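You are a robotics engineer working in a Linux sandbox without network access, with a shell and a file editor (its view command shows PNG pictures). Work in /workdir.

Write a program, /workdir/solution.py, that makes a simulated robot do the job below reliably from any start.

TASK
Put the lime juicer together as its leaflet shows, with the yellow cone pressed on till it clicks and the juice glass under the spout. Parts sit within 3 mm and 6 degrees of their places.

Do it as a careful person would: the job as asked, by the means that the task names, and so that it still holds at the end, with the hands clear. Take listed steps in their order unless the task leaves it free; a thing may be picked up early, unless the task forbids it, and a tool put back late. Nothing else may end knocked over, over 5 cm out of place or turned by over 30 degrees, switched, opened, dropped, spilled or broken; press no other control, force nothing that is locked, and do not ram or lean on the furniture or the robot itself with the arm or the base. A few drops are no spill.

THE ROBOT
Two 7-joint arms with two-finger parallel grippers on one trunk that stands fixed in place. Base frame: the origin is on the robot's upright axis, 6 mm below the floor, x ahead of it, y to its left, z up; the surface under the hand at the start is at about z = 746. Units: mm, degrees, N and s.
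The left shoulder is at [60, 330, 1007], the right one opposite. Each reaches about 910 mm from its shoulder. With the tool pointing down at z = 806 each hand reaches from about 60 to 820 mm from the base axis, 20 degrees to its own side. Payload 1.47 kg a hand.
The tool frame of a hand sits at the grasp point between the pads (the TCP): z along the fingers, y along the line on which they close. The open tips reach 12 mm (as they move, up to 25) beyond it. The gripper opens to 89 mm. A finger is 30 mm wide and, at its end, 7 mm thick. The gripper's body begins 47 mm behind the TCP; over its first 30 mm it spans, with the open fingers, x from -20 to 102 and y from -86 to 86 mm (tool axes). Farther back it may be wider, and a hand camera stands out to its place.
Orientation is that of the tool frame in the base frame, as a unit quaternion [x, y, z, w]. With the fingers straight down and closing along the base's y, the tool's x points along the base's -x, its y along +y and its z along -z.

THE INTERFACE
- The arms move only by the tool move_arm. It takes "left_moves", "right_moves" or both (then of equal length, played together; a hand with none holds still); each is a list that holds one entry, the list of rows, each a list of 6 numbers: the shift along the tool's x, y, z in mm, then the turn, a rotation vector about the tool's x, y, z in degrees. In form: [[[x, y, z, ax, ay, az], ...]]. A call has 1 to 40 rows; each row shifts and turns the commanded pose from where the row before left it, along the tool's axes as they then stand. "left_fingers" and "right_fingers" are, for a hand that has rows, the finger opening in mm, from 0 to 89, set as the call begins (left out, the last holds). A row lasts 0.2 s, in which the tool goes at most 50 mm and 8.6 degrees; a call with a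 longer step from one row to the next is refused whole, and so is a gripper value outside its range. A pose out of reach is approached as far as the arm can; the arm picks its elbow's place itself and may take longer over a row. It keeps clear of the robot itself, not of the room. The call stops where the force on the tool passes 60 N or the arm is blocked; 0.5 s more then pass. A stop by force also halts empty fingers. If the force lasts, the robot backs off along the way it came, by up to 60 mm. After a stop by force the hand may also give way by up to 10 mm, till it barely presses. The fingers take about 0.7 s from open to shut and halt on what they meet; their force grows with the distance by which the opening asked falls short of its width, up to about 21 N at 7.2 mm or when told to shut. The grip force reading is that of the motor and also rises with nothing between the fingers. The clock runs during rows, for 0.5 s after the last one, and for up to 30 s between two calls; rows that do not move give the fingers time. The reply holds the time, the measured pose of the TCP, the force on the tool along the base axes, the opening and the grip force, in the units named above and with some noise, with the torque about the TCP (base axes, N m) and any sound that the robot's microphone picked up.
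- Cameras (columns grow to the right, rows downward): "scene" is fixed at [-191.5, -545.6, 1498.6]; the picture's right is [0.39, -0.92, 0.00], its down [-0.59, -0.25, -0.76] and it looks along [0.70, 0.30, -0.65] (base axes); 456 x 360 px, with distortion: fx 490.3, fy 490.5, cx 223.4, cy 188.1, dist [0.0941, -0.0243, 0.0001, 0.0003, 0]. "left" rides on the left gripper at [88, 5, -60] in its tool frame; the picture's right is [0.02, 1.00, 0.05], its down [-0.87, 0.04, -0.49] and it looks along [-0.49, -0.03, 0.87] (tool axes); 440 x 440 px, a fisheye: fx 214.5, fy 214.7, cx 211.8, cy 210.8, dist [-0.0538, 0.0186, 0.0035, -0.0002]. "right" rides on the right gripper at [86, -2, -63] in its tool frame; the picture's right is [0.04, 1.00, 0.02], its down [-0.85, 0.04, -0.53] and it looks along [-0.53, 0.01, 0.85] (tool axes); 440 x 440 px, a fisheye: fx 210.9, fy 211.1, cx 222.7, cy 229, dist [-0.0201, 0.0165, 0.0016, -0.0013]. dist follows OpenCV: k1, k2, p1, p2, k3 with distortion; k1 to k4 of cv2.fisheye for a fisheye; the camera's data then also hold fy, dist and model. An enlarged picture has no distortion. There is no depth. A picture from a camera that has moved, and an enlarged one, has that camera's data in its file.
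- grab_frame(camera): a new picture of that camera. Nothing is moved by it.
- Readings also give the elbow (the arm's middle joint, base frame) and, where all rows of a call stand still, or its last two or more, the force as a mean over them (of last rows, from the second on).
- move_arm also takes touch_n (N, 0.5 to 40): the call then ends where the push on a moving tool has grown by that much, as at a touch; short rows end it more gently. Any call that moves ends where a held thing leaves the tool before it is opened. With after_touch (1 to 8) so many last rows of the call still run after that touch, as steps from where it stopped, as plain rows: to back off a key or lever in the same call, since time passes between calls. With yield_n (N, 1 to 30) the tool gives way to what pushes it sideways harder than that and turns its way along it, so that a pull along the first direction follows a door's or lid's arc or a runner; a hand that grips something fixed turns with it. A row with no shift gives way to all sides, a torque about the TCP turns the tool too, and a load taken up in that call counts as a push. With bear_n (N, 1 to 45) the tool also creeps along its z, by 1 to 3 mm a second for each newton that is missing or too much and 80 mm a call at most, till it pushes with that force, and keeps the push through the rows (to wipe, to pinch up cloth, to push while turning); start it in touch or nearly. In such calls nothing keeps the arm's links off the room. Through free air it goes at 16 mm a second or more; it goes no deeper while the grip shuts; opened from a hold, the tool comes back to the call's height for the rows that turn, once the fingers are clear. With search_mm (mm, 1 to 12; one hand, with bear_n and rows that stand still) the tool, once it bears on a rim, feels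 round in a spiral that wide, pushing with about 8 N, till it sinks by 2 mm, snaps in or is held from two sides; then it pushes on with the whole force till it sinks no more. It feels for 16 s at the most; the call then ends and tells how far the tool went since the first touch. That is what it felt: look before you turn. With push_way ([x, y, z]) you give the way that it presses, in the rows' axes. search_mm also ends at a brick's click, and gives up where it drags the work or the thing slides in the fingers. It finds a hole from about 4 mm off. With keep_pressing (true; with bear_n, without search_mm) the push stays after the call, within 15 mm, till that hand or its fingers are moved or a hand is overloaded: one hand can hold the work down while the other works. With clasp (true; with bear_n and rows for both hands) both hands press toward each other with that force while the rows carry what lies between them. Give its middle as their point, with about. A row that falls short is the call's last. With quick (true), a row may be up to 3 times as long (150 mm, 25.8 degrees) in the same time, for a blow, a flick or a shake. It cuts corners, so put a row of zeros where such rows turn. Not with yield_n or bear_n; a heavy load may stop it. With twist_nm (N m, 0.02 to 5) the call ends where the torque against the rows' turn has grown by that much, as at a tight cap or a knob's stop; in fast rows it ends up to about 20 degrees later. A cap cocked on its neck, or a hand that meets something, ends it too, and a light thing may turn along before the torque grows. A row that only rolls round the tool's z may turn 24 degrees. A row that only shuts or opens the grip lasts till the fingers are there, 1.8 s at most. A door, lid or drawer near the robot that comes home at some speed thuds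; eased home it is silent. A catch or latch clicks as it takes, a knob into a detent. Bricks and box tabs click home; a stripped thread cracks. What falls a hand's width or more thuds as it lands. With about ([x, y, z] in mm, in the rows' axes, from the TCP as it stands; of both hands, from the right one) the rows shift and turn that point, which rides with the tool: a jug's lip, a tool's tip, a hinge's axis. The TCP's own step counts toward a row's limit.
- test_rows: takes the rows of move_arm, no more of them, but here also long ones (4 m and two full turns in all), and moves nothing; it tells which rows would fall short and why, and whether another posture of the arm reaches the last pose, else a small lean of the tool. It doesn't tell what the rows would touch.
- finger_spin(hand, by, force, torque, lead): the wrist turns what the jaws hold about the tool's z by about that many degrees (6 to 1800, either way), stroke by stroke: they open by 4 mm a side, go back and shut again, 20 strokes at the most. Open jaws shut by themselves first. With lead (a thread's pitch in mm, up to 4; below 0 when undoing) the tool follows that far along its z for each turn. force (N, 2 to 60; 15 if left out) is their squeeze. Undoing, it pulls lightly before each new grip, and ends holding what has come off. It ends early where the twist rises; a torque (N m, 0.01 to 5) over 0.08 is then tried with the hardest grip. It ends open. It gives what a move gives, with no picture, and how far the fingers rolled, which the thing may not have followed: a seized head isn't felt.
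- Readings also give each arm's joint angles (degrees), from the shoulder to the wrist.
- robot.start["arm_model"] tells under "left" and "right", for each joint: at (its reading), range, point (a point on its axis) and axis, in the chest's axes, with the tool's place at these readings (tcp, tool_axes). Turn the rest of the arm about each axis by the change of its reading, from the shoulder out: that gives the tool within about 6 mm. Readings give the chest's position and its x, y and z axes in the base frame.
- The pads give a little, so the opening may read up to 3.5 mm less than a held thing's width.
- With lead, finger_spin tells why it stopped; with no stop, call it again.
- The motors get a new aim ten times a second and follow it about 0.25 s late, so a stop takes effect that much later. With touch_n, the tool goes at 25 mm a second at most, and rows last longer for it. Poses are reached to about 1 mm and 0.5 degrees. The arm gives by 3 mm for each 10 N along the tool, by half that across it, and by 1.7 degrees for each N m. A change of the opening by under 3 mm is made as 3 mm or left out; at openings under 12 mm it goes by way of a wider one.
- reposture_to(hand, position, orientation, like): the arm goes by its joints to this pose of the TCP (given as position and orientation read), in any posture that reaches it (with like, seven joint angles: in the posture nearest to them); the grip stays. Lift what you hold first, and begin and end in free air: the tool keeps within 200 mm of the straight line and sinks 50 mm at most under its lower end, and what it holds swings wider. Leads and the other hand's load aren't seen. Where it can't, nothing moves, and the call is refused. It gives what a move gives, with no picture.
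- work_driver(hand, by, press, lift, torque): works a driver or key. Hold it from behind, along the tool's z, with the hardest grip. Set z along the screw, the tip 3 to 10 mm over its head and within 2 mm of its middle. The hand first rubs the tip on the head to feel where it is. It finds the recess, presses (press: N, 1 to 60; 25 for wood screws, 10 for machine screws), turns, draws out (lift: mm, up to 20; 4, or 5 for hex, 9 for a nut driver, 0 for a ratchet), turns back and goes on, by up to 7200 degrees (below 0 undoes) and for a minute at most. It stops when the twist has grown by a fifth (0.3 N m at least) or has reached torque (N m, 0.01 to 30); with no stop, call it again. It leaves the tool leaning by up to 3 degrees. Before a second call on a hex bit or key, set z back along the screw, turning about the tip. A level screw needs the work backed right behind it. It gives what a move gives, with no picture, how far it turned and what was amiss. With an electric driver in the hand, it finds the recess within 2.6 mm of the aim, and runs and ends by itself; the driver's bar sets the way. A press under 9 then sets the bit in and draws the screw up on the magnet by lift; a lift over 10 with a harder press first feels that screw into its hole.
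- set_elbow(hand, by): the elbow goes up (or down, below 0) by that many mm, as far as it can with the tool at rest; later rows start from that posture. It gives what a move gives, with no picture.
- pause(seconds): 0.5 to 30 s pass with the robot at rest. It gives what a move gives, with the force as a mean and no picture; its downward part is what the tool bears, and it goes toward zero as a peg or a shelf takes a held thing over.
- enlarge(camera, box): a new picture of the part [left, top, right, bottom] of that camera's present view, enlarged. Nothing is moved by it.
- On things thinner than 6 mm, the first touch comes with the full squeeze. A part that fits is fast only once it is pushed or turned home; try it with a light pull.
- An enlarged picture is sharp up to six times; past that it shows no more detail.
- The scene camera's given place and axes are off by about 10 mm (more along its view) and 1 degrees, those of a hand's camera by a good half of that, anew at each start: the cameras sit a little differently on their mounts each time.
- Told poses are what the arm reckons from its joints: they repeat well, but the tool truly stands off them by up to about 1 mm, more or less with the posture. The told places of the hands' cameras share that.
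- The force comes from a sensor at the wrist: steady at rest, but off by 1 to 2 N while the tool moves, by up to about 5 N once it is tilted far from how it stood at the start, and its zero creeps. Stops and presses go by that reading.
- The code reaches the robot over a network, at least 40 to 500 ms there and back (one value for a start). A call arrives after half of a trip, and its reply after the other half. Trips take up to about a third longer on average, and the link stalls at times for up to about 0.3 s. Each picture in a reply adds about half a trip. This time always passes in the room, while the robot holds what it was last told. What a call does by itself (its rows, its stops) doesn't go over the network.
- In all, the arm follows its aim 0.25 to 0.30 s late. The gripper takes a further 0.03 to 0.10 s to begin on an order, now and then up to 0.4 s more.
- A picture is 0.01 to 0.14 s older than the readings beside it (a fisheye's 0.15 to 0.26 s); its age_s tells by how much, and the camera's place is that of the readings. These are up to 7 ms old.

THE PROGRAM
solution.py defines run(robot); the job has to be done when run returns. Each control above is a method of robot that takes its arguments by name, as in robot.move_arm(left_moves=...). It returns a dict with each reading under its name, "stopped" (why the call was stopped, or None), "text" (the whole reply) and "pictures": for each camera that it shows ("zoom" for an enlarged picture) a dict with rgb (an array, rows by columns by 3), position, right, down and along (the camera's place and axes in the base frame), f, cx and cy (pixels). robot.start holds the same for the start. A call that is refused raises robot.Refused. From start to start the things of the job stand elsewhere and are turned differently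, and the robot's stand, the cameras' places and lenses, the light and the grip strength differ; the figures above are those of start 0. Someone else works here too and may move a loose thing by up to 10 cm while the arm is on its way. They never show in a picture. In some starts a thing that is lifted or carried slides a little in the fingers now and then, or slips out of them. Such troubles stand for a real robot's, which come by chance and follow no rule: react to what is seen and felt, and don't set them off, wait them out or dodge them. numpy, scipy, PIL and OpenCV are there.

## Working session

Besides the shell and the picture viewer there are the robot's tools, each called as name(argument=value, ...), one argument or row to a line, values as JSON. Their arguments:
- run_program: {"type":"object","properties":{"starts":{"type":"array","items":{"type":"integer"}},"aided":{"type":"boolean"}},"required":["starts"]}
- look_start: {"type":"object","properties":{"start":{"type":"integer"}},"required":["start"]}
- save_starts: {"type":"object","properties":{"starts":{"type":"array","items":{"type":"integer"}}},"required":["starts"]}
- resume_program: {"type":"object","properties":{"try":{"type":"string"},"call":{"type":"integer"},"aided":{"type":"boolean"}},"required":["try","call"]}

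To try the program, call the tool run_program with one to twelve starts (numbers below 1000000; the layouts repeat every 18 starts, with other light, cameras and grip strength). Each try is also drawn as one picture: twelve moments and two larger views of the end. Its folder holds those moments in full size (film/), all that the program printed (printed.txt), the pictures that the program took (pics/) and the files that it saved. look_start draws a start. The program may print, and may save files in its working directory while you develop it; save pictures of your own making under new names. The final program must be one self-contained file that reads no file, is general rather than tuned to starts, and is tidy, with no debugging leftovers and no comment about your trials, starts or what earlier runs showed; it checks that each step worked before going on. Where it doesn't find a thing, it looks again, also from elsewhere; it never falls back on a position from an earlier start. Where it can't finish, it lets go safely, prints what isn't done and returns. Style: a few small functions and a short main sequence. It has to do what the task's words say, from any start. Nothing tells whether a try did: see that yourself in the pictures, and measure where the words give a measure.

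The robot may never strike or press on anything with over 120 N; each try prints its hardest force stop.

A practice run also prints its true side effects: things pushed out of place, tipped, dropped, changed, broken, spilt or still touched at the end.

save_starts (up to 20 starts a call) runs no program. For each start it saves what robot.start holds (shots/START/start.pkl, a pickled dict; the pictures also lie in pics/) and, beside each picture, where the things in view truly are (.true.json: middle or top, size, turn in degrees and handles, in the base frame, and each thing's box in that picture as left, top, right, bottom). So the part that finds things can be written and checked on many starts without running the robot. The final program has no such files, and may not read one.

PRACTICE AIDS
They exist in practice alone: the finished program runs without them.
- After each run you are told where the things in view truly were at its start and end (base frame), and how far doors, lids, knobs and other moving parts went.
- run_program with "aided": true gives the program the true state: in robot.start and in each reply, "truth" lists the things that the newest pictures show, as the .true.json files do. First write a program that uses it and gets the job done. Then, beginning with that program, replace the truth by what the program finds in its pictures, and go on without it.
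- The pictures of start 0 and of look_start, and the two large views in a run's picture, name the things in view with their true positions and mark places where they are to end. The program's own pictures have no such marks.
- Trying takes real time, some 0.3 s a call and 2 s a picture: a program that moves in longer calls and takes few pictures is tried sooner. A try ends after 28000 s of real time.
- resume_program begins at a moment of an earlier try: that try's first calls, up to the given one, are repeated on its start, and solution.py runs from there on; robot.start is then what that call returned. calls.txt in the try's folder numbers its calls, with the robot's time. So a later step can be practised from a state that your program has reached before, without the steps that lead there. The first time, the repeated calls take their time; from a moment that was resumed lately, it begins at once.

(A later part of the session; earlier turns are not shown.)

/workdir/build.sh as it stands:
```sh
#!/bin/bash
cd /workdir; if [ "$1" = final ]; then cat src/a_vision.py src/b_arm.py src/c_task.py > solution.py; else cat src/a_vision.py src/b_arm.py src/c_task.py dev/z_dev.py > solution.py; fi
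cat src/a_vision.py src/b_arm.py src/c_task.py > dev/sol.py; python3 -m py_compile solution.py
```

```bash
cd /workdir && sed -n 233,310p src/c_task.py
```

```text
    raise Trouble(f'the {part.name} is not in sight')


def standing_near(bench, views, part, T, reach):
    """The pose of a part that stands at the height of T and within a reach of it, and its score."""
    return search(views, part, Relief(raised(pose(*T[:3, 3]), part.sunk), {}), T, (reach, reach))


def follow_juicer(bench, views):
    """Finds the juicer again by its uppermost rim, in case it was moved."""
    rims = [BASE, *[part for part in (BOWL, SIEVE, COVER) if part in bench.last]][-2:]
    known = {part: bench.things().get(part, bench.seat(part)) for part in rims}
    seen = {part: standing_near(bench, views, part, known[part], 130) for part in rims}
    top = max(rims, key=lambda part: seen[part][1])
    shift = (seen[top][0] - known[top])[:2, 3]
    if seen[top][1] > .8 * top.least and norm(shift) > 2:
        bench.base = fit(views, BASE, turned(views, BASE, pose(*shift) @ bench.base), (.3, .3, 0, 0, 0, 2))[0]


def check_stack(bench, views, stack):
    """Notes whether the last part that was brought to a stack is in its seat."""
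    for part in reversed([part for part in stack if part in bench.last]):
        T, score = standing_near(bench, views, part, bench.seat(part), 0)
        if part is not GLASS:
            T = fit(views, part, T, (1.5, 1.5, 1.5, 1, 1))[0]
        if score > (.6 if part in bench.fitted else 1) * part.least and bench.seated(part, T, leeway=2):
            bench.fitted.setdefault(part, inv(bench.base) @ T)
            bench.loose.pop(part, None)
        elif part in bench.fitted:
            bench.last[part] = bench.base @ bench.fitted.pop(part)
        elif part in bench.loose:
            continue
        return


def inspect(bench):
    views = look_round(bench, bench.base @ pose(30, 0, 70))
    follow_juicer(bench, views)
    views.sort(key=lambda view: -view.eye(bench.base)[0])
    check_stack(bench, views[:2], [CUP, GRID, GLASS])
    check_stack(bench, views, [SPINDLE, BOWL, SIEVE, SMALL_CONE, LARGE_CONE, COVER])


# ---------------------------------------------------------------- choosing a grip

FACINGS = np.arange(0, 360, 10)
TURNS = np.array([pose(rz=facing) for facing in FACINGS])
Move = namedtuple('Move', 'cost arm take put to_seat')


def grip_pose(part, lean, side=1):
    """The tool's pose in the axes of the gripped part; with a lean of over 90 degrees it comes from the part's foot."""
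    sine, cosine = abs(np.sin(np.radians(lean))), abs(np.cos(np.radians(lean)))
    height = part.tips * part.size + 11 * sine if abs(lean) <= 90 else part.height - 6 - 11 * sine
    past_axis = 11 * min(1, abs(lean) / 45) ** 2
    if abs(lean) > 35:        # the tips must stay off the table under a lying part
        past_axis = min(past_axis, part.width / 2 - 2 - 15 * cosine)
    return (pose(past_axis * np.sign(lean), side * part.aside * part.size, height) @ DOWN
            @ pose(ry=lean) @ pose(z=-tip_length(part.width * part.size)))


def clear_of(part, T, tool, by):
    """The pose of a gripping tool, lifted till its fingers are that far over the part."""
    return backed(tool, part.height - part.tips + part.width / 2 * np.sin(np.radians(tilt(T))) + by)


def lookout(part, tool):
    """From where a hand that holds the part sees past it to its seat."""
    return at_least(tool @ pose(-18, 0, -85), tool[2, 3] + part.entry + 30)


def crowding(relief, tools, opening):
    """How close the gripper comes to other things at each of these poses; 0 if it is well clear."""
    skin = Gripper(opening).skin()
    points, back = apply(tools, skin), tip_length(opening) - skin[:, 2]
    return sum(cost * (relief.gaps(points, margin) < np.minimum(margin, back / 4 - 1)).any(1)
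               for margin, cost in ((0, 80), (2, 10), (4, 3), (8, 1), (12, .5)))
```

```bash
cd /workdir && cat src/a_vision.py
```

```text
"""Puts the lime juicer together in the order of its leaflet.

Every part is known by its outline. The hand cameras find it by matching that outline to their
pictures: on the board, again in the fingers, and once more in its seat. Units: mm, degrees, N.
"""
from collections import Counter, namedtuple
from dataclasses import dataclass
from functools import cached_property
from itertools import product

import cv2
import numpy as np
from numpy.linalg import inv, norm
from scipy.spatial.transform import Rotation


class Trouble(Exception):
    """A step did not work."""


# ---------------------------------------------------------------- poses (4 x 4 matrices)

def pose(x=0, y=0, z=0, rx=0, ry=0, rz=0):
    T = np.eye(4)
    T[:3, :3] = cv2.Rodrigues(np.radians([rx, ry, rz]))[0]
    T[:3, 3] = x, y, z
    return T


def six(T):
    """The shift and rotation vector of a pose."""
    return np.r_[T[:3, 3], Rotation.from_matrix(T[:3, :3]).as_rotvec(degrees=True)]


def apply(T, points):
    return points @ T[..., :3, :3].swapaxes(-1, -2) + T[..., None, :3, 3]


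def wrap(angle, period=360):
    return (angle + period / 2) % period - period / 2


def heading(T):
    return np.degrees(np.arctan2(T[1, 0], T[0, 0]))


def tilt(T):
    return np.degrees(np.arccos(np.clip(T[2, 2], -1, 1)))


def span(reach, step):
    return np.arange(-(reach // step), reach // step + 1) * step


def shifted(T, xs, ys):
    """Copies of a pose on a level grid round it."""
    copies = np.tile(T, (len(xs) * len(ys), 1, 1))
    copies[:, :2, 3] += list(product(xs, ys))
    return copies


# ---------------------------------------------------------------- the parts

def ring(r, z, x=0, n=0):
    """Edge points of a level circle: rows of place and direction."""
    a = np.linspace(0, 2 * np.pi, n or int(16 + r), endpoint=False)
    return np.c_[x + r * np.cos(a), r * np.sin(a), 0 * a + z, -np.sin(a), np.cos(a), 0 * a]


def line(a, b, n):
    way = np.subtract(b, a)
    return np.c_[a + (np.arange(n)[:, None] + .5) / n * way, np.tile(way / norm(way), (n, 1))]


def rectangle(x, y, z, n):
    corners = [(x, y, z), (-x, y, z), (-x, -y, z), (x, -y, z)]
    return [line(corners[k - 1], corners[k], n) for k in range(4)]


def sight_lines(points, eye, length, start=1.5):
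    way = (eye - points) / norm(eye - points, axis=1)[:, None]
    return points[:, None] + np.arange(start, length, 2)[:, None] * way[:, None]


@dataclass(eq=False)
class Part:
    """A part in its own axes: z up from the middle of its foot, x toward the drip tray."""
    name: str
    section: list             # outline (radius, z) of its round body
    rings: list               # circular edges (radius, z) that show in pictures
    patches: list             # circles (radius, z) that lie within its colour
    hue: float = None         # None: white, metal or clear
    marks: tuple = ()         # edges that show how it is turned
    period: float = 0         # turn after which it fits again; 0: it fits any way round
    clear: float = -1         # it is transparent up to this height
    least: float = .55        # the least score that it has in a free, close view
    sunk: float = 0           # how deep it stands in the board
    annex: tuple = (0, 0, 0)  # what stands out of its round body: up to x, half width, height
    width: float = 0          # grip: the opening,
    tips: float = 0           # the height of the finger tips,
    aside: float = 0          # and the distance from its axis
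    seat: tuple = (0, 0)      # its place (x, z) in the juicer
    entry: float = 0          # how far over its seat it meets the parts below
    drop: float = 0           # how far over its seat the finger tips come to rest
    play: float = 5           # how far off it may show in its seat; less where no rim guides it
    size = 1.0                # common scale of the whole set, measured at the start

    @property
    def radius(self):
        return max(r for r, _ in self.section) * self.size

    @property
    def height(self):
        return max(z for _, z in self.section) * self.size

    @cached_property
    def raster(self):
        outline = np.int32(np.multiply(self.section, 5) + (0, 5))
        return cv2.erode(cv2.fillPoly(np.zeros((640, 400), np.uint8), [outline], 1), np.ones((3, 5), np.uint8))

    def holds(self, points):
        """Which of these points (own axes) lie in its opaque body."""
        p = points * (5 / self.size)
        row = np.clip(p[..., 2] + 5, 0, 639).astype(int)
        column = np.minimum(np.hypot(p[..., 0], p[..., 1]), 399).astype(int)
        return (self.raster[row, column] > 0) & (p[..., 2] > 5 * self.clear)

    def skin(self, step):
        """Points all over its surface, a step apart."""
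        circles = np.vstack([np.linspace(a, b, int(norm(np.subtract(a, b)) / step) + 1, endpoint=False)
                             for a, b in zip(self.section, np.roll(self.section, -1, 0))])
        reach, half, height = self.annex
        annex = product(np.arange(reach, 50, -step), span(half, step), [height])
        return np.vstack([*[ring(r, z, n=int(6.3 * r / step) + 4)[:, :3] for r, z in circles], *annex]) * self.size

    def marks_from(self, eye):
        return list(self.marks)

    def contour(self, eye):
        """The edge points at which its walls turn away from the eye: along their flanks and round their shoulders."""
        x, y, z = eye / self.size
        rows, toward, below = [], np.arctan2(y, x), np.pi
        for (r0, z0), (r1, z1) in zip(self.section, self.section[1:]):
            if z1 - z0 < 7.5:
                below = np.pi
                continue
            shown = np.arccos(np.clip((r0 + (z - z0) * (r1 - r0) / (z1 - z0)) / (np.hypot(x, y) + 1e-6), -1, 1))
            for a in (toward + shown, toward - shown) if np.sin(shown) > .3 else ():
                c, s = np.cos(a), np.sin(a)
                rows.append(line((r0 * c, r0 * s, z0), (r1 * c, r1 * s, z1), int(2 + (z1 - z0) / 4)))
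            shoulder = ring(r0, z0)
            round_by = abs(wrap(np.arctan2(shoulder[:, 1], shoulder[:, 0]) - toward, 2 * np.pi))
            rows.append(shoulder[(below < round_by) & (round_by <= shown)])
            below = shown
        return rows

    def edges(self, eye, body=True, marks=True):
        """The edge points that show from a place."""
        rows = [np.zeros((0, 6))] + marks * self.marks_from(eye)
        if body:
            rows += [ring(*circle) for circle in self.rings] + self.contour(eye)
        rows = np.vstack(rows) * self.size
        return rows[~self.holds(sight_lines(rows[:, :3], eye, 130)).any(1)]

    def paint(self, eye):
        """Points that show its colour, and points beside it that don't."""
        on = np.vstack([ring(*circle, n=16)[:, :3] for circle in self.patches])
        off = np.vstack([ring(r + 10, z, n=16)[:, :3] for r, z in [*self.patches, (self.radius - 3, 0)]])
        return on * self.size, off[~self.holds(sight_lines(off, eye, 100, -100)).any(1)]


class Board(Part):
    def paint(self, eye):
        """The pale table round the dark board, and the board's own border."""
        return [np.vstack([side for d in inset for side in rectangle(158 - d, 311 - d, 0, 6)])[:, :3] * self.size
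                for inset in ((-10, -25), (8, 20))]


class Spindle(Part):
    def marks_from(self, eye):
        """The borders of those faces of its square foot that are turned to the eye."""
        turns = [pose(rz=a)[:3, :3] for a in (0, 90, 180, 270)]
        return [mark @ np.kron(np.eye(2), R.T) for R in turns if eye @ R[:, 0] > 12 for mark in self.marks]


TRAY = 96.45                  # from the juicer's axis to the middle of its drip tray
DECK = 113.25                 # the height of the base's top face
BOARD = Board('draining board', [(0, 0)], [], [], marks=rectangle(158, 311, 0, 25), period=180)
BASE = Part('juicer base', [(0, 0), (57.25, 0), (57.25, 120.3), (52.3, 120.3), (52.3, DECK), (0, DECK)],
            [(57.25, 120.3), (52.3, 120.3), (57.4, 89.3), (57.4, 83.4)], [(54, 115)], period=360, annex=(135, 39.3, 12.9),
            marks=[ring(30.5, 12.9, TRAY), line((134.8, -25, 12.9), (134.8, 25, 12.9), 16),
                   *[line((62, y, 12.9), (118, y, 12.9), 16) for y in (39.3, -39.3)],
                   *rectangle(4.55, 4.55, DECK, 4)])
CUP = Part('drip cup', [(0, 0), (29.25, 0), (29.25, 15.6), (26.2, 15.6), (26.2, 4), (0, 4)],
           [(29.33, 15.6), (26.3, 15.6)], [(25, 12)], hue=86,
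           width=58, tips=9, seat=(TRAY, 5.9), entry=7)
GRID = Part('drip grid', [(0, 0), (25.2, 0), (25.2, 13.8), (0, 13.8)], [(25.3, 13.8), (25.3, 0)], [(22.5, 14)], period=180,
            marks=[line((4.94 * k + d, -half, 13.8), (4.94 * k + d, half, 13.8), 5) for d in (.8, -.8)
                   for k, half in zip(range(-3, 4), (14, 18, 20, 20, 20, 18, 14))],
            width=50.4, tips=8.5, seat=(TRAY, 9.9), entry=12, drop=5)
GLASS = Part('juice glass', [(0, 0), (20.1, 0), (25.6, 68.9), (23, 68.9), (18.6, 8.6), (0, 8.6)],
             [(25.6, 68.9), (23.15, 68.9), (20.1, 0), (18.8, 8.4)], [(17, 10)], clear=70, least=.27,
             width=50, tips=45, seat=(TRAY, 23.7), play=2)
SPINDLE = Spindle('drive spindle', [(0, 0), (3.9, 0), (3.9, 7), (3.9, 13.3), (7, 13.3), (7.9, 14.3), (7.9, 45.3), (7, 46.4),
                                    (4.4, 46.4), (4.4, 58), (3, 60.3), (0, 60.3)],
                  [(7.85, 14), (6.95, 46.4), (3, 60.3)], [(4, 25), (4, 42), (2, 55)], hue=0, period=90, sunk=6.8,
                  marks=[line((3.95, -3.5, 1), (3.95, 3.5, 1), 12), *[line((3.95, y, 2), (3.95, y, 8), 4) for y in (3.95, -3.95)]],
                  width=15.8, tips=24, seat=(0, 99.9), entry=13.5)
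BOWL = Part('juice bowl', [(8.8, 0), (51, 0), (51, 7.4), (61, 16.5), (61, 39.5), (57.6, 39.5), (57.6, 19), (48, 9.8),
                           (48, 3), (13.6, 3), (13.6, 19.8), (8.8, 19.8)],
            [(61.1, 39.5), (57.8, 39.5), (61, 16.5), (48.2, 9.8), (13.4, 19.8), (8.85, 19.8)], [(57, 33)],
            period=360, annex=(92, 9.3, 9.5),
            marks=[line((92, -8, 2.3), (92, 8, 2.3), 8),
                   *[line((64, y, 9.5), (89, y, 9.5), 12) for y in (9.3, 7.4, -7.4, -9.3)]],
            width=26.6, tips=6, seat=(0, 113.3), entry=47)
SIEVE = Part('pulp sieve', [(10.3, 0), (56.5, 0), (56.5, 14.8), (61, 14.8), (61, 29.8), (57.7, 29.8), (57.7, 18),
                            (53.5, 18), (53.5, 4), (10.3, 4)],
             [(61.05, 29.8), (57.8, 29.8), (61, 14.6), (10.2, 3.7)], [(56, 25)], hue=86,
             width=4.9, tips=20, aside=58.35, seat=(0, 138.2), entry=22)
SMALL_CONE = Part('yellow cone', [(0, 0), (28.6, 0), (28.6, 3.2), (20, 3.2), (20, 16), (16, 27), (10, 35), (4, 38.5), (0, 38.5)],
                  [(28.6, 3.2), (28.6, 0), (20, 3.2)], [(24, 3), (10, 27)], hue=45,
                  width=39.8, tips=6, seat=(0, 146.1), entry=15, drop=4)
LARGE_CONE = Part('orange cone', [(0, 0), (28.6, 0), (28.3, 14), (24, 30), (17, 41), (6, 49.4), (0, 49.4)],
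                  [(28.6, 0)], [(24, 6), (14, 35)], hue=22,
                  width=56.5, tips=4, seat=(0, 149.3), entry=36)
COVER = Part('dust cover', [(0, 0), (65.6, 0), (65.6, 10.9), (61, 30.4), (40.8, 55.8), (9.7, 55.8), (11.8, 69), (10, 71.3), (0, 71.3)],
             [(65.4, 0), (65.6, 10.9), (57.6, 7.9), (40.8, 55.8), (9.7, 55.8), (11.8, 69), (10, 71.3)], [(7, 68)], hue=86, clear=56,
             width=23, tips=58, seat=(0, 159.9), entry=39)


# ---------------------------------------------------------------- seeing

class View:
    """One picture of a hand's camera. Its mount is the correction of the camera's told place."""

    def __init__(self, picture, mount, white, blur=1, blockers=()):
        self.picture, self.mount, self.blockers, self.tones = picture, mount, blockers, {}
        self.told = np.eye(4)
        self.told[:3] = np.transpose([picture[key] for key in ('right', 'down', 'along', 'position')])
        rgb = np.float32(picture['rgb'] / 255 / white)
        self.hsv = cv2.cvtColor(cv2.GaussianBlur(rgb, (0, 0), 1), cv2.COLOR_RGB2HSV)
        smooth = cv2.GaussianBlur(np.sqrt(rgb), (0, 0), .8)
        gx, gy = cv2.Sobel(smooth, -1, 1, 0) / 8, cv2.Sobel(smooth, -1, 0, 1) / 8
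        self.slope = np.dstack([(gx * gx - gy * gy).sum(2), 2 * (gx * gy).sum(2)])
        power = cv2.GaussianBlur((gx * gx + gy * gy).sum(2), (0, 0), blur)
        self.grain = cv2.GaussianBlur(self.slope, (0, 0), blur) / (power + 3 * np.median(power) + 2e-5)[..., None]

    @property
    def camera(self):
        return self.told @ self.mount

    def eye(self, T):
        return (inv(T) @ self.camera)[:3, 3]

    def pixels(self, T, points):
        return project(self.picture, apply(inv(self.camera) @ T, points))

    def outline(self, T, edges):
        """The pixels of edge points, and the directions across the edges there."""
        at = self.pixels(T, edges[:, :3])
        way = self.pixels(T, edges[:, :3] + edges[:, 3:] / 4) - at
        return at, way[..., ::-1] * (-1, 1) / (norm(way, axis=-1)[..., None] + 1e-9)

    def edges(self, part, T, **which):
        """The part's edge points that lie in the picture with nothing in front of them."""
        edges = part.edges(self.eye(T), **which)
        at = self.pixels(T, edges[:, :3])
        shown = ((at > 3) & (at < np.subtract(self.hsv.shape[1::-1], 4))).all(1)
        rays = sight_lines(edges[:, :3], self.eye(T), norm(self.eye(T))) if self.blockers else None
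        for blocker, at in self.blockers:
            if blocker is not part:
                shown &= ~blocker.holds(apply(inv(at) @ T, rays)).any(1)
        return edges[shown]

    def forget(self, things):
        """Blanks the edges of known things, so that they aren't taken for those of another."""
        for part, T in things.items():
            edges = self.edges(part, T)
            ends = [self.pixels(T, edges[:, :3] + d * edges[:, 3:]) for d in (-2.5, 2.5)]
            cv2.polylines(self.grain, np.int32(np.stack(ends, 1).round()), False, 0, 3)

    def tone(self, hue):
        """How well each pixel fits a hue; without one, how pale it is."""
        if hue not in self.tones:
            h, s, v = cv2.split(self.hsv)
            if hue is None:
                self.tones[hue] = 1.5 * np.log(v * (1 - s) + .05)
            else:
                slack = 20 if hue > 60 else 11
                self.tones[hue] = np.clip(2 - abs(wrap(h - hue)) / slack, 0, 1) * np.clip((s - .2) * 5, 0, 1)
        return self.tones[hue]


def project(picture, points):
    """The pixels of points given in the camera's axes."""
    x, y, z = points[..., 0], points[..., 1], points[..., 2]
    if picture.get('model') == 'fisheye':
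        r = np.sqrt(x * x + y * y) + 1e-9
        angle = np.minimum(np.arctan2(r, z), 1.6)
        gain = angle * np.polyval([*picture['dist'][::-1], 1], angle * angle) / r
    else:
        gain = 1 / np.maximum(z, 1)
    return np.stack([picture['f'] * gain * x + picture['cx'],
                     picture.get('fy', picture['f']) * gain * y + picture['cy']], -1)


def white_of(picture):
    """A camera's colour cast, from the brighter half of a wide view."""
    pixels = picture['rgb'][60:-60, 60:-60].reshape(-1, 3) + 1.
    pixels = pixels[pixels.sum(1) >= np.median(pixels.sum(1))]
    return np.median(pixels / pixels.mean(1)[:, None], 0)


def sample(image, at):
    return cv2.remap(image, np.float32(at), None, cv2.INTER_LINEAR, borderMode=cv2.BORDER_REPLICATE)


def across(image, at, normal):
    """How strongly an edge with this normal shows at these pixels."""
    value, nx, ny = sample(image, at), normal[..., 0], normal[..., 1]
    return value[..., 0] * (nx * nx - ny * ny) + value[..., 1] * 2 * nx * ny


def scores(view, part, poses, marks=True):
    """How well edges and colour agree with each of some neighbouring poses: 1 at best, 0 by chance."""
    middle = poses[len(poses) // 2]
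    edges = view.edges(part, middle, marks=marks)
    if len(edges) < 8:
        return np.zeros(len(poses))
    shape = across(view.grain, *view.outline(poses, edges)).mean(1)
    tone = view.tone(part.hue)
    on, off = (sample(tone, view.pixels(poses, points)).mean(1) for points in part.paint(view.eye(middle)))
    share = .15 if part.hue is None else .4
    return (1 - share) * shape + share * np.clip(on - off, -1, 1)


def turned(views, part, T, reach=180):
    """The pose turned about its axis to where the part's marks show best; if they show nowhere, to where they are hidden."""
    def worth(a):
        at = T @ pose(rz=a)
        shown = [(view, view.edges(part, at, body=False)) for view in views]
        return sum((across(view.grain, *view.outline(at[None], marks)) - .25).sum() / (len(marks) + 10)
                   for view, marks in shown if len(marks)) - min(abs(a), 15) / 150

    return T @ pose(rz=max(span(min(reach, part.period / 2), 1.5), key=worth))


def nearest_edges(view, T, edges, reach):
    """For each edge point the edge in the picture within about reach pixels: place, normal and weight."""
    at, normal = view.outline(T, edges)
    steps = span(2 * reach + 1, 1)
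    power = across(view.slope, at[:, None] + steps[:, None] * normal[:, None], normal[:, None])
    g = np.sqrt(np.maximum(power, 0))
    peaks = (g[:, 1:-1] >= g[:, :-2]) & (g[:, 1:-1] > g[:, 2:])
    worth = peaks * g[:, 1:-1] * np.exp(-.5 * (steps[1:-1] / reach) ** 2)
    k, strength = worth.argmax(1) + 1, worth.max(1)
    a, b, c = (g[np.arange(len(k)), k + d] for d in (-1, 0, 1))
    offset = steps[k] + np.clip(.5 * (a - c) / (a - 2 * b + c - 1e-9), -.5, .5)
    return at + offset[:, None] * normal, normal, np.minimum(strength / .02, 1) * (strength > .004)


def fit(views, part, T, slack, pivot=None, first=None, reaches=(5, 3, 2, 1.3)):
    """Draws the part's edges onto those in the views; gives its pose, a size factor and a change of mount.

    slack holds the errors to be expected: six of the pose (in the pivot's axes, else its own), then
    optionally one of the size and six of the camera's mount. first holds where each view alone shows it.
    """
    slack = np.pad(np.array(slack, float), (0, 13 - len(slack)))
    free = np.diag(slack)[:, slack > 0]
    pivot = T if pivot is None else pivot

    def unpack(x):
        d = free @ x
        grown = pose(*d[6] * (inv(pivot) @ T)[:3, 3])
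        return pivot @ pose(*d[:6]) @ grown @ inv(pivot) @ T, 1 + d[6], pose(*d[7:])

    def as_seen(x):
        at, size, mount = unpack(x)
        return [view.camera @ inv(view.camera @ mount) @ at @ np.diag([size] * 3 + [1]) for view in views]

    def misfit(x):
        return np.concatenate([((view.pixels(at, e[:, :3]) - aim) * normal).sum(1)
                               for view, at, e, (aim, normal, _) in zip(views, as_seen(x), edges, found)])

    x = np.zeros(free.shape[1])
    for reach in reaches:
        poses = first or as_seen(x)
        edges = [view.edges(part, at) for view, at in zip(views, poses)]
        if min(map(len, edges)) < 8:
            break
        found = [nearest_edges(view, at, e, reach) for view, at, e in zip(views, poses, edges)]
        strength = np.concatenate([weight for _, _, weight in found])
        J = np.transpose([misfit(x + step) for step in np.eye(len(x)) / 100] - misfit(x)) * 100
        for width in (99 if first else reach, reach, reach / 2, reach / 2):
            r = misfit(x)
            w = strength / (1 + (r / width) ** 2) / reach
            x = x - np.linalg.solve((J.T * w) @ J + np.eye(len(x)), J.T @ (w * r) + x)
        first = None
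    return unpack(x)


def spot(view, part, guess, reach=8, depth=0, lean=0):
    """The part's pose near a guess, and its score. It may be off by reach, by depth in height, and lean."""
    ray = (view.camera - guess)[:3, 3]
    poses = np.concatenate([pose(*ray * dz / ray[2]) @ shifted(guess, span(reach, 1.5), span(reach, 1.5))
                            for dz in span(depth, 4)])
    T = poses[scores(view, part, poses, marks=part is BASE).argmax()]
    slack = 2, 2, .3 + depth / 3, lean, lean, 0, .02
    T = fit([view], part, T, slack)[0]
    if part.period > 90:
        T = fit([view], part, turned([view], part, T, 20 if part is BASE else 180), (*slack[:5], 3, .02))[0]
    return T, scores(view, part, T[None])[0]


def find_board(views, level):
    """The draining board: a dark oblong on a paler table."""
    pale, dark = BOARD.paint(None)
    tones = [view.tone(None) for view in views]
    best = []
    for turn in span(90, 4):
        poses = shifted(pose(550, 0, level, rz=turn), span(300, 15), span(600, 15))
        worth = sum(np.clip(sample(tone, view.pixels(poses, pale)) - sample(tone, view.pixels(poses, dark)),
                            -.5, .5).mean(1) for view, tone in zip(views, tones))
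        best.append((worth.max(), poses[worth.argmax()]))
    T = max(best, key=lambda entry: entry[0])[1]
    return fit(views, BOARD, T, (15, 15, 5, 0, 0, 4, .01), reaches=(8, 5, 3, 2))[:2]


def agreed(views, part, poses, marks=True):
    """Scores over several views, of which one may be blocked."""
    each = np.sort([scores(view, part, poses, marks) for view in views], 0)
    return each[len(views) > 2:].mean(0)


def stances(part):
    """The ways in which a part that fell may lean or lie."""
    step, most = (12, 50) if part.radius > 50 else (18, 130)
    return [pose(rx=lean * np.cos(a), ry=lean * np.sin(a)) for lean in [*range(0, most, step), 180]
            for a in np.linspace(0, 2 * np.pi, int(360 / step * np.sin(np.radians(lean))) + 1, endpoint=False)]


def search(views, part, relief, middle, reach, fallen=False):
    """The likeliest pose of a part that rests within a reach (x, y) of a place, and its score."""
    skin, found = part.skin(6) * (1 - 2.5 / part.radius, 1 - 2.5 / part.radius, 1), []
    skin[:, 2] += part.sunk * (not fallen)
    for stance, x, y in product(stances(part) if fallen else [pose()], span(reach[0], 65), span(reach[1], 65)):
        tile = relief.dropped(middle @ shifted(pose(x, y) @ stance, span(32, 2.9), span(32, 2.9)), skin)
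        worth = agreed(views, part, tile, marks=False) - .3 * (tile[:, 2, 3] > relief.board[2, 3] + 2) * (not fallen)
        found.append((worth.max(), tile[worth.argmax()]))
    found.sort(key=lambda entry: -entry[0])
    best = [fit(views, part, T, (3, 3, 4, 8, 8) if fallen else (3, 3))[0] for _, T in found[:16 if fallen else 2]]
    best = [turned(views, part, T) if part.period > 90 else T for T in best]
    return max(((T, agreed(views, part, T[None])[0] - .08 * (tilt(T) > 140)) for T in best), key=lambda entry: entry[1])


class Relief:
    """A map of how high things stand on and round the board, in cells of 2 mm."""

    def __init__(self, board, things):
        self.board = board
        x, y = np.mgrid[-400:400:2, -560:560:2]
        leaflets = (x - 195) / .3
        self.maps = {0: np.float32(np.maximum(-10 * ((abs(x) > 160) | (abs(y) > 313)), leaflets))}
        for part, T in things.items():
            points = apply(T, part.skin(1.4))
            np.maximum.at(self.maps[0], self.cells(points), points[:, 2] - board[2, 3])

    def cells(self, points):
        at = (apply(inv(self.board), points)[..., :2] / 2 + (200.5, 280.5)).astype(int)
        return np.clip(at[..., 0], 0, 399), np.clip(at[..., 1], 0, 559)

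    def gaps(self, points, margin=0):
        """How high points are over whatever stands within a margin round them."""
        if margin not in self.maps:
            self.maps[margin] = cv2.dilate(self.maps[0], cv2.getStructuringElement(cv2.MORPH_ELLIPSE, (margin + 1,) * 2))
        return points[..., 2] - self.board[2, 3] - self.maps[margin][self.cells(points)]

    def dropped(self, poses, skin):
        """The poses at the heights at which a body comes to rest."""
        poses[:, 2, 3] -= self.gaps(apply(poses, skin)).min(1)
        return poses
```

```bash
cd /workdir && ./build.sh && cat dev/lg.sh && grep -n '_MAXSET=' solution.py
```

```text
#!/bin/bash
# short summary of runs: lg.sh 014
for d in /workdir/runs/$1_start*; do echo "== $d"; grep -E "PRINT|EVENT|MOVED|RESULT|END|Error|SLID|UNSEAT|RELAY|HUNT" $d/log.txt | grep -v -E "dev stop|snap|CRASH|Setback: (injected|stopped in row.*held thing)" | sed "s,; the commanded pose.*,," | cut -c1-${2:-210}; done
1247:_MAXSET=4; _DROP=.45; _SHIFT=0; _ONLY=''
```

```bash
cd /workdir && sed -n 178,234p src/c_task.py
```

```text
        arm = bench.nearest(over)
        travel(bench, arm, at_least(vantage(arm, over, 260, twist), bench.top() + 85), opening=89)
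        views.append(arm.look())
    bench.board = fit(views, BOARD, raised(bench.board, bench.base[2, 3] - bench.board[2, 3]),
                      (10, 10, 0, 0, 0, 2), reaches=(10, 5, 3, 2))[0]
    bench.loose = {}
    for part in PLAINEST_FIRST:
        if part not in bench.fitted:
            T, score = search(views, part, bench.relief(), bench.board, WHOLE_BOARD)
            if score > .55 * part.least:
                bench.loose[part] = T


def get_ready(bench):
    """Finds the juicer, calibrates the arms that reach it, and finds the parts."""
    find_juicer(bench)
    arms = sorted(bench.arms, key=lambda arm: arm.stretch(bench.base @ DOWN))
    arms = [arm for arm in arms if arm is arms[0] or arm.stretch(raised(bench.base, 200) @ DOWN) < FULL_STRETCH + 90]
    bench.base = calibrate(bench, arms[0])
    for arm in arms[1:]:
        size, deck = Part.size, raised(bench.base, DECK * Part.size)
        offset = (deck - raised(calibrate(bench, arm), DECK * Part.size))[:3, 3]
        if norm(offset) > 4:
            raise Trouble('the juicer base moved while it was looked at')
        arm.offset, arm.aim = arm.offset + offset, pose(*offset) @ arm.aim
        Part.size = (Part.size + size) / 2
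        bench.base = raised(deck, -DECK * Part.size)
    bench.workers = arms
    survey(bench)


def hunt(bench, views, part, place):
    """A part's pose round a place, standing on the board or else fallen, and its score."""
    relief = bench.relief()
    for view in views:
        view.forget({BOARD: bench.board, **bench.things()})
    upright = search(views, part, relief, place, (130, 130))
    if upright[1] > part.least + .2:
        return upright
    fallen = search(views, part, relief, place, (65, 65), fallen=True)
    return fallen if fallen[1] > upright[1] + .03 else upright


def find_again(bench, part):
    """Looks for a missing part: where it seems to stand, where it was last, and then farther and farther off."""
    survey(bench)
    last = bench.last.get(part, bench.board)
    all_over = sorted(bench.board @ shifted(pose(), (-110, 80), (-285, -95, 95, 285)), key=lambda T: norm((T - last)[:2, 3]))
    likely = [bench.loose.pop(part)] if part in bench.loose else []
    for T in [*likely, last, *all_over]:
        place = pose(*T[:2, 3], (T[2, 3] + bench.board[2, 3]) / 2, rz=heading(bench.board))
        T, score = hunt(bench, look_round(bench, place), part, place)
        if score > .2 + part.least / 2:
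            bench.loose[part] = T
            return
    raise Trouble(f'the {part.name} is not in sight')
```

run_program(
  starts=[24,25,27,28,29,30],
  aided=true,
)

```text
start 24: the program ran to its end; ended at 1060 s after 446 calls; force stops 0; side effects: jc small was dropped, not set down; picture: runs/025_start24/film.png
truly, at the start (base frame, mm): juicer base middle [568.0, 25.0, 810.0], turned -108.0 degrees; drip cup middle [446.0, -73.0, 760.0], turned 56.0 degrees; drip grid middle [623.0, -260.0, 759.0], turned 146.0 degrees; juice glass middle [495.0, -202.0, 785.0], turned 159.0 degrees; drive spindle middle [485.0, 147.0, 775.0], turned 172.0 degrees; juice bowl middle [642.0, 155.0, 771.0], turned -29.0 degrees; pulp sieve middle [589.0, -125.0, 767.0], turned 5.0 degrees; large cone middle [422.0, -169.0, 776.0], turned 35.0 degrees; dust cover middle [486.0, 257.0, 786.0], turned -168.0 degrees; small cone middle [709.0, 267.0, 771.0], turned -49.0 degrees; draining board middle [556.0, 33.0, 748.0], turned -97.0 degrees; pudding sample middle [389.0, -415.0, 764.0], turned -101.0 degrees
truly, at the end (base frame, mm): juicer base middle [569.0, 25.0, 810.0], turned -108.0 degrees; drip cup middle [516.0, 42.0, 766.0], turned 64.0 degrees; drip grid middle [516.0, 43.0, 768.0], turned -109.0 degrees; juice glass middle [518.0, 43.0, 808.0], turned 178.0 degrees; juice bowl middle [591.0, 19.0, 880.0], turned -109.0 degrees; large cone middle [422.0, -169.0, 776.0], turned 35.0 degrees; dust cover middle [486.0, 257.0, 786.0], turned -168.0 degrees; napkin middle [563.0, 485.0, 762.0], its own corners [[564.0, 554.0, 744.0], [473.0, 456.0, 747.0], [553.0, 358.0, 744.0], [647.0, 568.0, 745.0]], 29% lying open; juicer leaflet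 middle [867.0, 330.0, 881.0], turned -88.0 degrees; pudding sample middle [389.0, -415.0, 764.0], turned -101.0 degrees; water beaker middle [511.0, -455.0, 774.0], turned -114.0 degrees; draining board middle [556.0, 33.0, 748.0], turned -97.0 degrees; cream pot middle [598.0, -421.0, 762.0], turned -55.0 degrees; tasting spoon middle [626.0, -351.0, 749.0], turned -131.0 degrees
Setback: injected drop.
Setback: injected drop.
Setback: stopped in row 7 (left hand): the held thing left the tool; the commanded pose is now the measured on
Setback: injected drop.
Setback: injected drop.
Setback: the fingers missed the yellow cone.
Setback: the fingers missed the yellow cone.
Setback: the yellow cone is not where it should be.
CRASH

start 25: the program ran to its end; ended at 770 s after 311 calls; force stops 0; side effects: none; picture: runs/025_start25/film.png
truly, at the start (base frame, mm): juicer base middle [517.0, 57.0, 807.0], turned -79.0 degrees; drip cup middle [409.0, -51.0, 755.0], turned 164.0 degrees; drip grid middle [647.0, -164.0, 754.0], turned -158.0 degrees; juice glass middle [551.0, -188.0, 782.0], turned -178.0 degrees; drive spindle middle [395.0, 167.0, 770.0], turned 102.0 degrees; juice bowl middle [536.0, 252.0, 767.0], turned 66.0 degrees; pulp sieve middle [600.0, -62.0, 762.0], turned -147.0 degrees; large cone middle [412.0, -148.0, 772.0], turned 149.0 degrees; dust cover middle [374.0, 271.0, 783.0], turned 159.0 degrees; small cone middle [559.0, 380.0, 766.0], turned 47.0 degrees; draining board middle [505.0, 78.0, 742.0], turned -78.0 degrees
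truly, at the end (base frame, mm): juicer base middle [517.0, 57.0, 807.0], turned -79.0 degrees; drip cup middle [459.0, 48.0, 760.0], turned 172.0 degrees; drip grid middle [459.0, 47.0, 763.0], turned -81.0 degrees; juice glass middle [461.0, 47.0, 805.0], turned -140.0 degrees; juice bowl middle [539.0, 61.0, 881.0], turned -79.0 degrees; pulp sieve middle [562.0, 43.0, 921.0], turned -147.0 degrees; large cone middle [413.0, -146.0, 772.0], turned 149.0 degrees; dust cover middle [374.0, 271.0, 783.0], turned 159.0 degrees; small cone middle [559.0, 380.0, 766.0], turned 47.0 degrees; draining board middle [505.0, 78.0, 742.0], turned -78.0 degrees; pudding sample middle [441.0, -382.0, 756.0], turned -33.0 degrees; water beaker middle [528.0, -352.0, 766.0], turned -83.0 degrees; tasting tray leaflet middle [871.0, -66.0, 870.0], turned -81.0 degrees; juicer leaflet middle [826.0, 436.0, 870.0], turned -82.0 degrees; cream pot middle [608.0, -270.0, 754.0], turned -39.0 degrees; lid middle [-22.0, -556.0, 1006.0], turned -61.0 degrees
Setback: injected drop.
Setback: the fingers met something on their way to the juice bowl.
Setback: injected drop.
Setback: the juice glass is not where it should be.
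Setback: the juice glass is not where it should be.
Setback: the juice glass is not where it should be.
CRASH

start 27: the program ran to its end; ended at 902 s after 380 calls; force stops 0; side effects: none; picture: runs/025_start27/film.png
truly, at the start (base frame, mm): juicer base middle [492.0, 20.0, 805.0], turned -97.0 degrees; drip cup middle [384.0, -104.0, 752.0], turned 68.0 degrees; drip grid middle [619.0, -264.0, 751.0], turned -11.0 degrees; juice glass middle [486.0, -233.0, 779.0], turned -40.0 degrees; drive spindle middle [398.0, 109.0, 767.0], turned 91.0 degrees; juice bowl middle [560.0, 161.0, 764.0], turned 78.0 degrees; pulp sieve middle [570.0, -119.0, 759.0], turned 153.0 degrees; large cone middle [395.0, -207.0, 769.0], turned -170.0 degrees; dust cover middle [389.0, 220.0, 780.0], turned 146.0 degrees; small cone middle [582.0, 285.0, 763.0], turned -36.0 degrees; pudding sample middle [399.0, -393.0, 754.0], turned -82.0 degrees; draining board middle [488.0, 0.0, 739.0], turned -89.0 degrees; cream pot middle [523.0, -374.0, 752.0], turned -117.0 degrees; water beaker middle [496.0, -473.0, 764.0], turned -60.0 degrees; juicer leaflet middle [776.0, 285.0, 858.0], turned -75.0 degrees; napkin middle [440.0, 466.0, 753.0], its own corners [[433.0, 534.0, 735.0], [354.0, 426.0, 738.0], [446.0, 338.0, 735.0], [513.0, 558.0, 736.0]], 29% lying open
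truly, at the end (base frame, mm): juicer base middle [492.0, 20.0, 805.0], turned -97.0 degrees; drip cup middle [435.0, 27.0, 758.0], turned 81.0 degrees; drip grid middle [436.0, 28.0, 761.0], turned 82.0 degrees; juice glass middle [434.0, 26.0, 802.0], turned -7.0 degrees; juice bowl middle [514.0, 15.0, 878.0], turned -95.0 degrees; pulp sieve middle [530.0, 12.0, 898.0], turned 179.0 degrees; large cone middle [531.0, 13.0, 919.0], turned -148.0 degrees; dust cover middle [531.0, 13.0, 941.0], turned 129.0 degrees; small cone middle [531.0, 14.0, 910.0], turned -77.0 degrees; pudding sample middle [399.0, -393.0, 754.0], turned -82.0 degrees; napkin middle [440.0, 466.0, 753.0], its own corners [[433.0, 534.0, 735.0], [354.0, 426.0, 738.0], [446.0, 338.0, 735.0], [513.0, 558.0, 736.0]], 29% lying open; water beaker middle [496.0, -473.0, 764.0], turned -60.0 degrees; cream pot middle [523.0, -374.0, 752.0], turned -117.0 degrees
Setback: injected drop.
Setback: injected drop.
Setback: injected drop.
Setback: injected drop.
Setback: injected drop.
The juicer is together.

start 28: the program ran to its end; ended at 656 s after 292 calls; force stops 0; side effects: none; picture: runs/025_start28/film.png
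truly, at the start (base frame, mm): juicer base middle [523.0, 17.0, 812.0], turned -97.0 degrees; drip cup middle [426.0, -72.0, 761.0], turned 98.0 degrees; drip grid middle [636.0, -257.0, 760.0], turned -21.0 degrees; juice glass middle [499.0, -213.0, 787.0], turned -77.0 degrees; drive spindle middle [445.0, 128.0, 776.0], turned 84.0 degrees; juice bowl middle [604.0, 186.0, 773.0], turned -109.0 degrees; pulp sieve middle [598.0, -131.0, 768.0], turned -37.0 degrees; large cone middle [438.0, -163.0, 778.0], turned -153.0 degrees; dust cover middle [440.0, 257.0, 788.0], turned 1.0 degrees; small cone middle [624.0, 286.0, 772.0], turned 81.0 degrees; draining board middle [530.0, 21.0, 749.0], turned -91.0 degrees; pudding sample middle [396.0, -372.0, 764.0], turned -139.0 degrees; water beaker middle [502.0, -366.0, 774.0], turned -106.0 degrees
truly, at the end (base frame, mm): juicer base middle [524.0, 17.0, 812.0], turned -97.0 degrees; drip cup middle [468.0, 24.0, 767.0], turned 111.0 degrees; drip grid middle [468.0, 23.0, 770.0], turned 83.0 degrees; juice glass middle [469.0, 24.0, 810.0], turned -22.0 degrees; juice bowl middle [547.0, 13.0, 883.0], turned -98.0 degrees; pulp sieve middle [562.0, 11.0, 903.0], turned -23.0 degrees; large cone middle [561.0, 12.0, 923.0], turned -149.0 degrees; dust cover middle [562.0, 11.0, 944.0], turned -25.0 degrees; small cone middle [561.0, 12.0, 915.0], turned 54.0 degrees; pudding sample middle [396.0, -372.0, 764.0], turned -139.0 degrees; water beaker middle [502.0, -366.0, 774.0], turned -106.0 degrees; napkin middle [535.0, 469.0, 763.0], its own corners [[534.0, 538.0, 745.0], [445.0, 438.0, 748.0], [527.0, 342.0, 745.0], [617.0, 554.0, 746.0]], 29% lying open; cream pot middle [546.0, -446.0, 762.0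], turned -131.0 degrees
Setback: injected drop.
Setback: stopped in row 9 (right hand): the held thing left the tool; the commanded pose is now the measured o
The juicer is together.

start 29: the program ran to its end; ended at 839 s after 344 calls; force stops 0; side effects: none; picture: runs/025_start29/film.png
truly, at the start (base frame, mm): juicer base middle [438.0, 32.0, 814.0], turned -98.0 degrees; drip cup middle [299.0, -80.0, 762.0], turned 73.0 degrees; drip grid middle [538.0, -245.0, 761.0], turned -136.0 degrees; juice glass middle [424.0, -218.0, 788.0], turned 17.0 degrees; drive spindle middle [360.0, 145.0, 777.0], turned 85.0 degrees; juice bowl middle [513.0, 159.0, 773.0], turned 88.0 degrees; pulp sieve middle [482.0, -132.0, 768.0], turned -172.0 degrees; large cone middle [550.0, 301.0, 778.0], turned -12.0 degrees; dust cover middle [362.0, 252.0, 789.0], turned 24.0 degrees; small cone middle [290.0, -169.0, 773.0], turned 59.0 degrees; draining board middle [439.0, 29.0, 749.0], turned -95.0 degrees; cream pot middle [451.0, -375.0, 763.0], turned -112.0 degrees; juicer leaflet middle [770.0, 287.0, 876.0], turned -97.0 degrees; napkin middle [465.0, 488.0, 763.0], its own corners [[466.0, 557.0, 744.0], [375.0, 459.0, 747.0], [454.0, 361.0, 744.0], [549.0, 571.0, 746.0]], 29% lying open; water beaker middle [404.0, -438.0, 776.0], turned -110.0 degrees
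truly, at the end (base frame, mm): juicer base middle [438.0, 32.0, 814.0], turned -98.0 degrees; drip cup middle [380.0, 41.0, 767.0], turned 119.0 degrees; drip grid middle [380.0, 42.0, 770.0], turned 81.0 degrees; juice glass middle [382.0, 40.0, 812.0], turned 51.0 degrees; juice bowl middle [460.0, 28.0, 887.0], turned -98.0 degrees; pulp sieve middle [476.0, 26.0, 907.0], turned -156.0 degrees; large cone middle [477.0, 27.0, 928.0], turned -45.0 degrees; dust cover middle [476.0, 25.0, 949.0], turned -4.0 degrees; small cone middle [477.0, 27.0, 919.0], turned 80.0 degrees; water beaker middle [404.0, -438.0, 776.0], turned -110.0 degrees; cream pot middle [451.0, -375.0, 763.0], turned -112.0 degrees; pudding sample middle [282.0, -439.0, 765.0], turned -29.0 degrees; napkin middle [465.0, 488.0, 763.0], its own corners [[466.0, 557.0, 744.0], [375.0, 459.0, 747.0], [454.0, 361.0, 744.0], [549.0, 571.0, 746.0]], 29% lying open; tasting spoon middle [534.0, -395.0, 750.0], turned -49.0 degrees
Setback: injected drop.
Setback: injected drop.
Setback: the yellow cone is not where it should be.
The juicer is together.

start 30: the program ran to its end; ended at 1057 s after 440 calls; force stops 3, the hardest at 99 N; side effects: none; picture: runs/025_start30/film.png
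truly, at the start (base frame, mm): juicer base middle [456.0, -148.0, 799.0], turned -112.0 degrees; drip cup middle [343.0, -213.0, 748.0], turned 108.0 degrees; drip grid middle [536.0, -419.0, 748.0], turned 146.0 degrees; juice glass middle [425.0, -357.0, 774.0], turned -108.0 degrees; drive spindle middle [394.0, -18.0, 763.0], turned 0.0 degrees; juice bowl middle [534.0, 14.0, 760.0], turned 142.0 degrees; pulp sieve middle [548.0, -274.0, 755.0], turned 129.0 degrees; large cone middle [351.0, -325.0, 765.0], turned 99.0 degrees; dust cover middle [399.0, 113.0, 775.0], turned -120.0 degrees; small cone middle [591.0, 127.0, 759.0], turned -90.0 degrees; cream pot middle [476.0, -479.0, 749.0], turned -106.0 degrees; water beaker middle [424.0, -564.0, 761.0], turned -151.0 degrees; pudding sample middle [309.0, -482.0, 751.0], turned -101.0 degrees; draining board middle [468.0, -130.0, 736.0], turned -96.0 degrees; tasting spoon middle [553.0, -584.0, 737.0], turned -117.0 degrees; tasting tray leaflet middle [789.0, -370.0, 867.0], turned -98.0 degrees
truly, at the end (base frame, mm): juicer base middle [472.0, -161.0, 799.0], turned -109.0 degrees; drip cup middle [420.0, -143.0, 754.0], turned 83.0 degrees; drip grid middle [420.0, -142.0, 757.0], turned -111.0 degrees; juice glass middle [421.0, -143.0, 796.0], turned -54.0 degrees; juice bowl middle [495.0, -169.0, 868.0], turned -109.0 degrees; pulp sieve middle [509.0, -174.0, 887.0], turned 144.0 degrees; large cone middle [447.0, -227.0, 765.0], turned 169.0 degrees; dust cover middle [400.0, 111.0, 775.0], turned -120.0 degrees; small cone middle [512.0, -175.0, 899.0], turned -143.0 degrees; draining board middle [469.0, -132.0, 736.0], turned -96.0 degrees; cream pot middle [476.0, -479.0, 749.0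], turned -106.0 degrees; pudding sample middle [309.0, -482.0, 751.0], turned -101.0 degrees
Setback: injected drop.
Setback: injected drop.
Setback: the juice glass is not where it should be.
Setback: injected drop.
Setback: the juice glass did not meet its seat.
Setback: the juice glass is not where it should be.
Setback: injected drop.
Setback: injected drop.
Setback: injected drop.
Setback: stopped (left hand): the force on the tool passed its limit at 99 N (the readings are from after the 
Setback: stopped (left hand): the force on the tool passed its limit at 92 N (the readings are from after the 
Setback: stopped (left hand): the force on the tool passed its limit at 96 N (the readings are from after the 
CRASH
```

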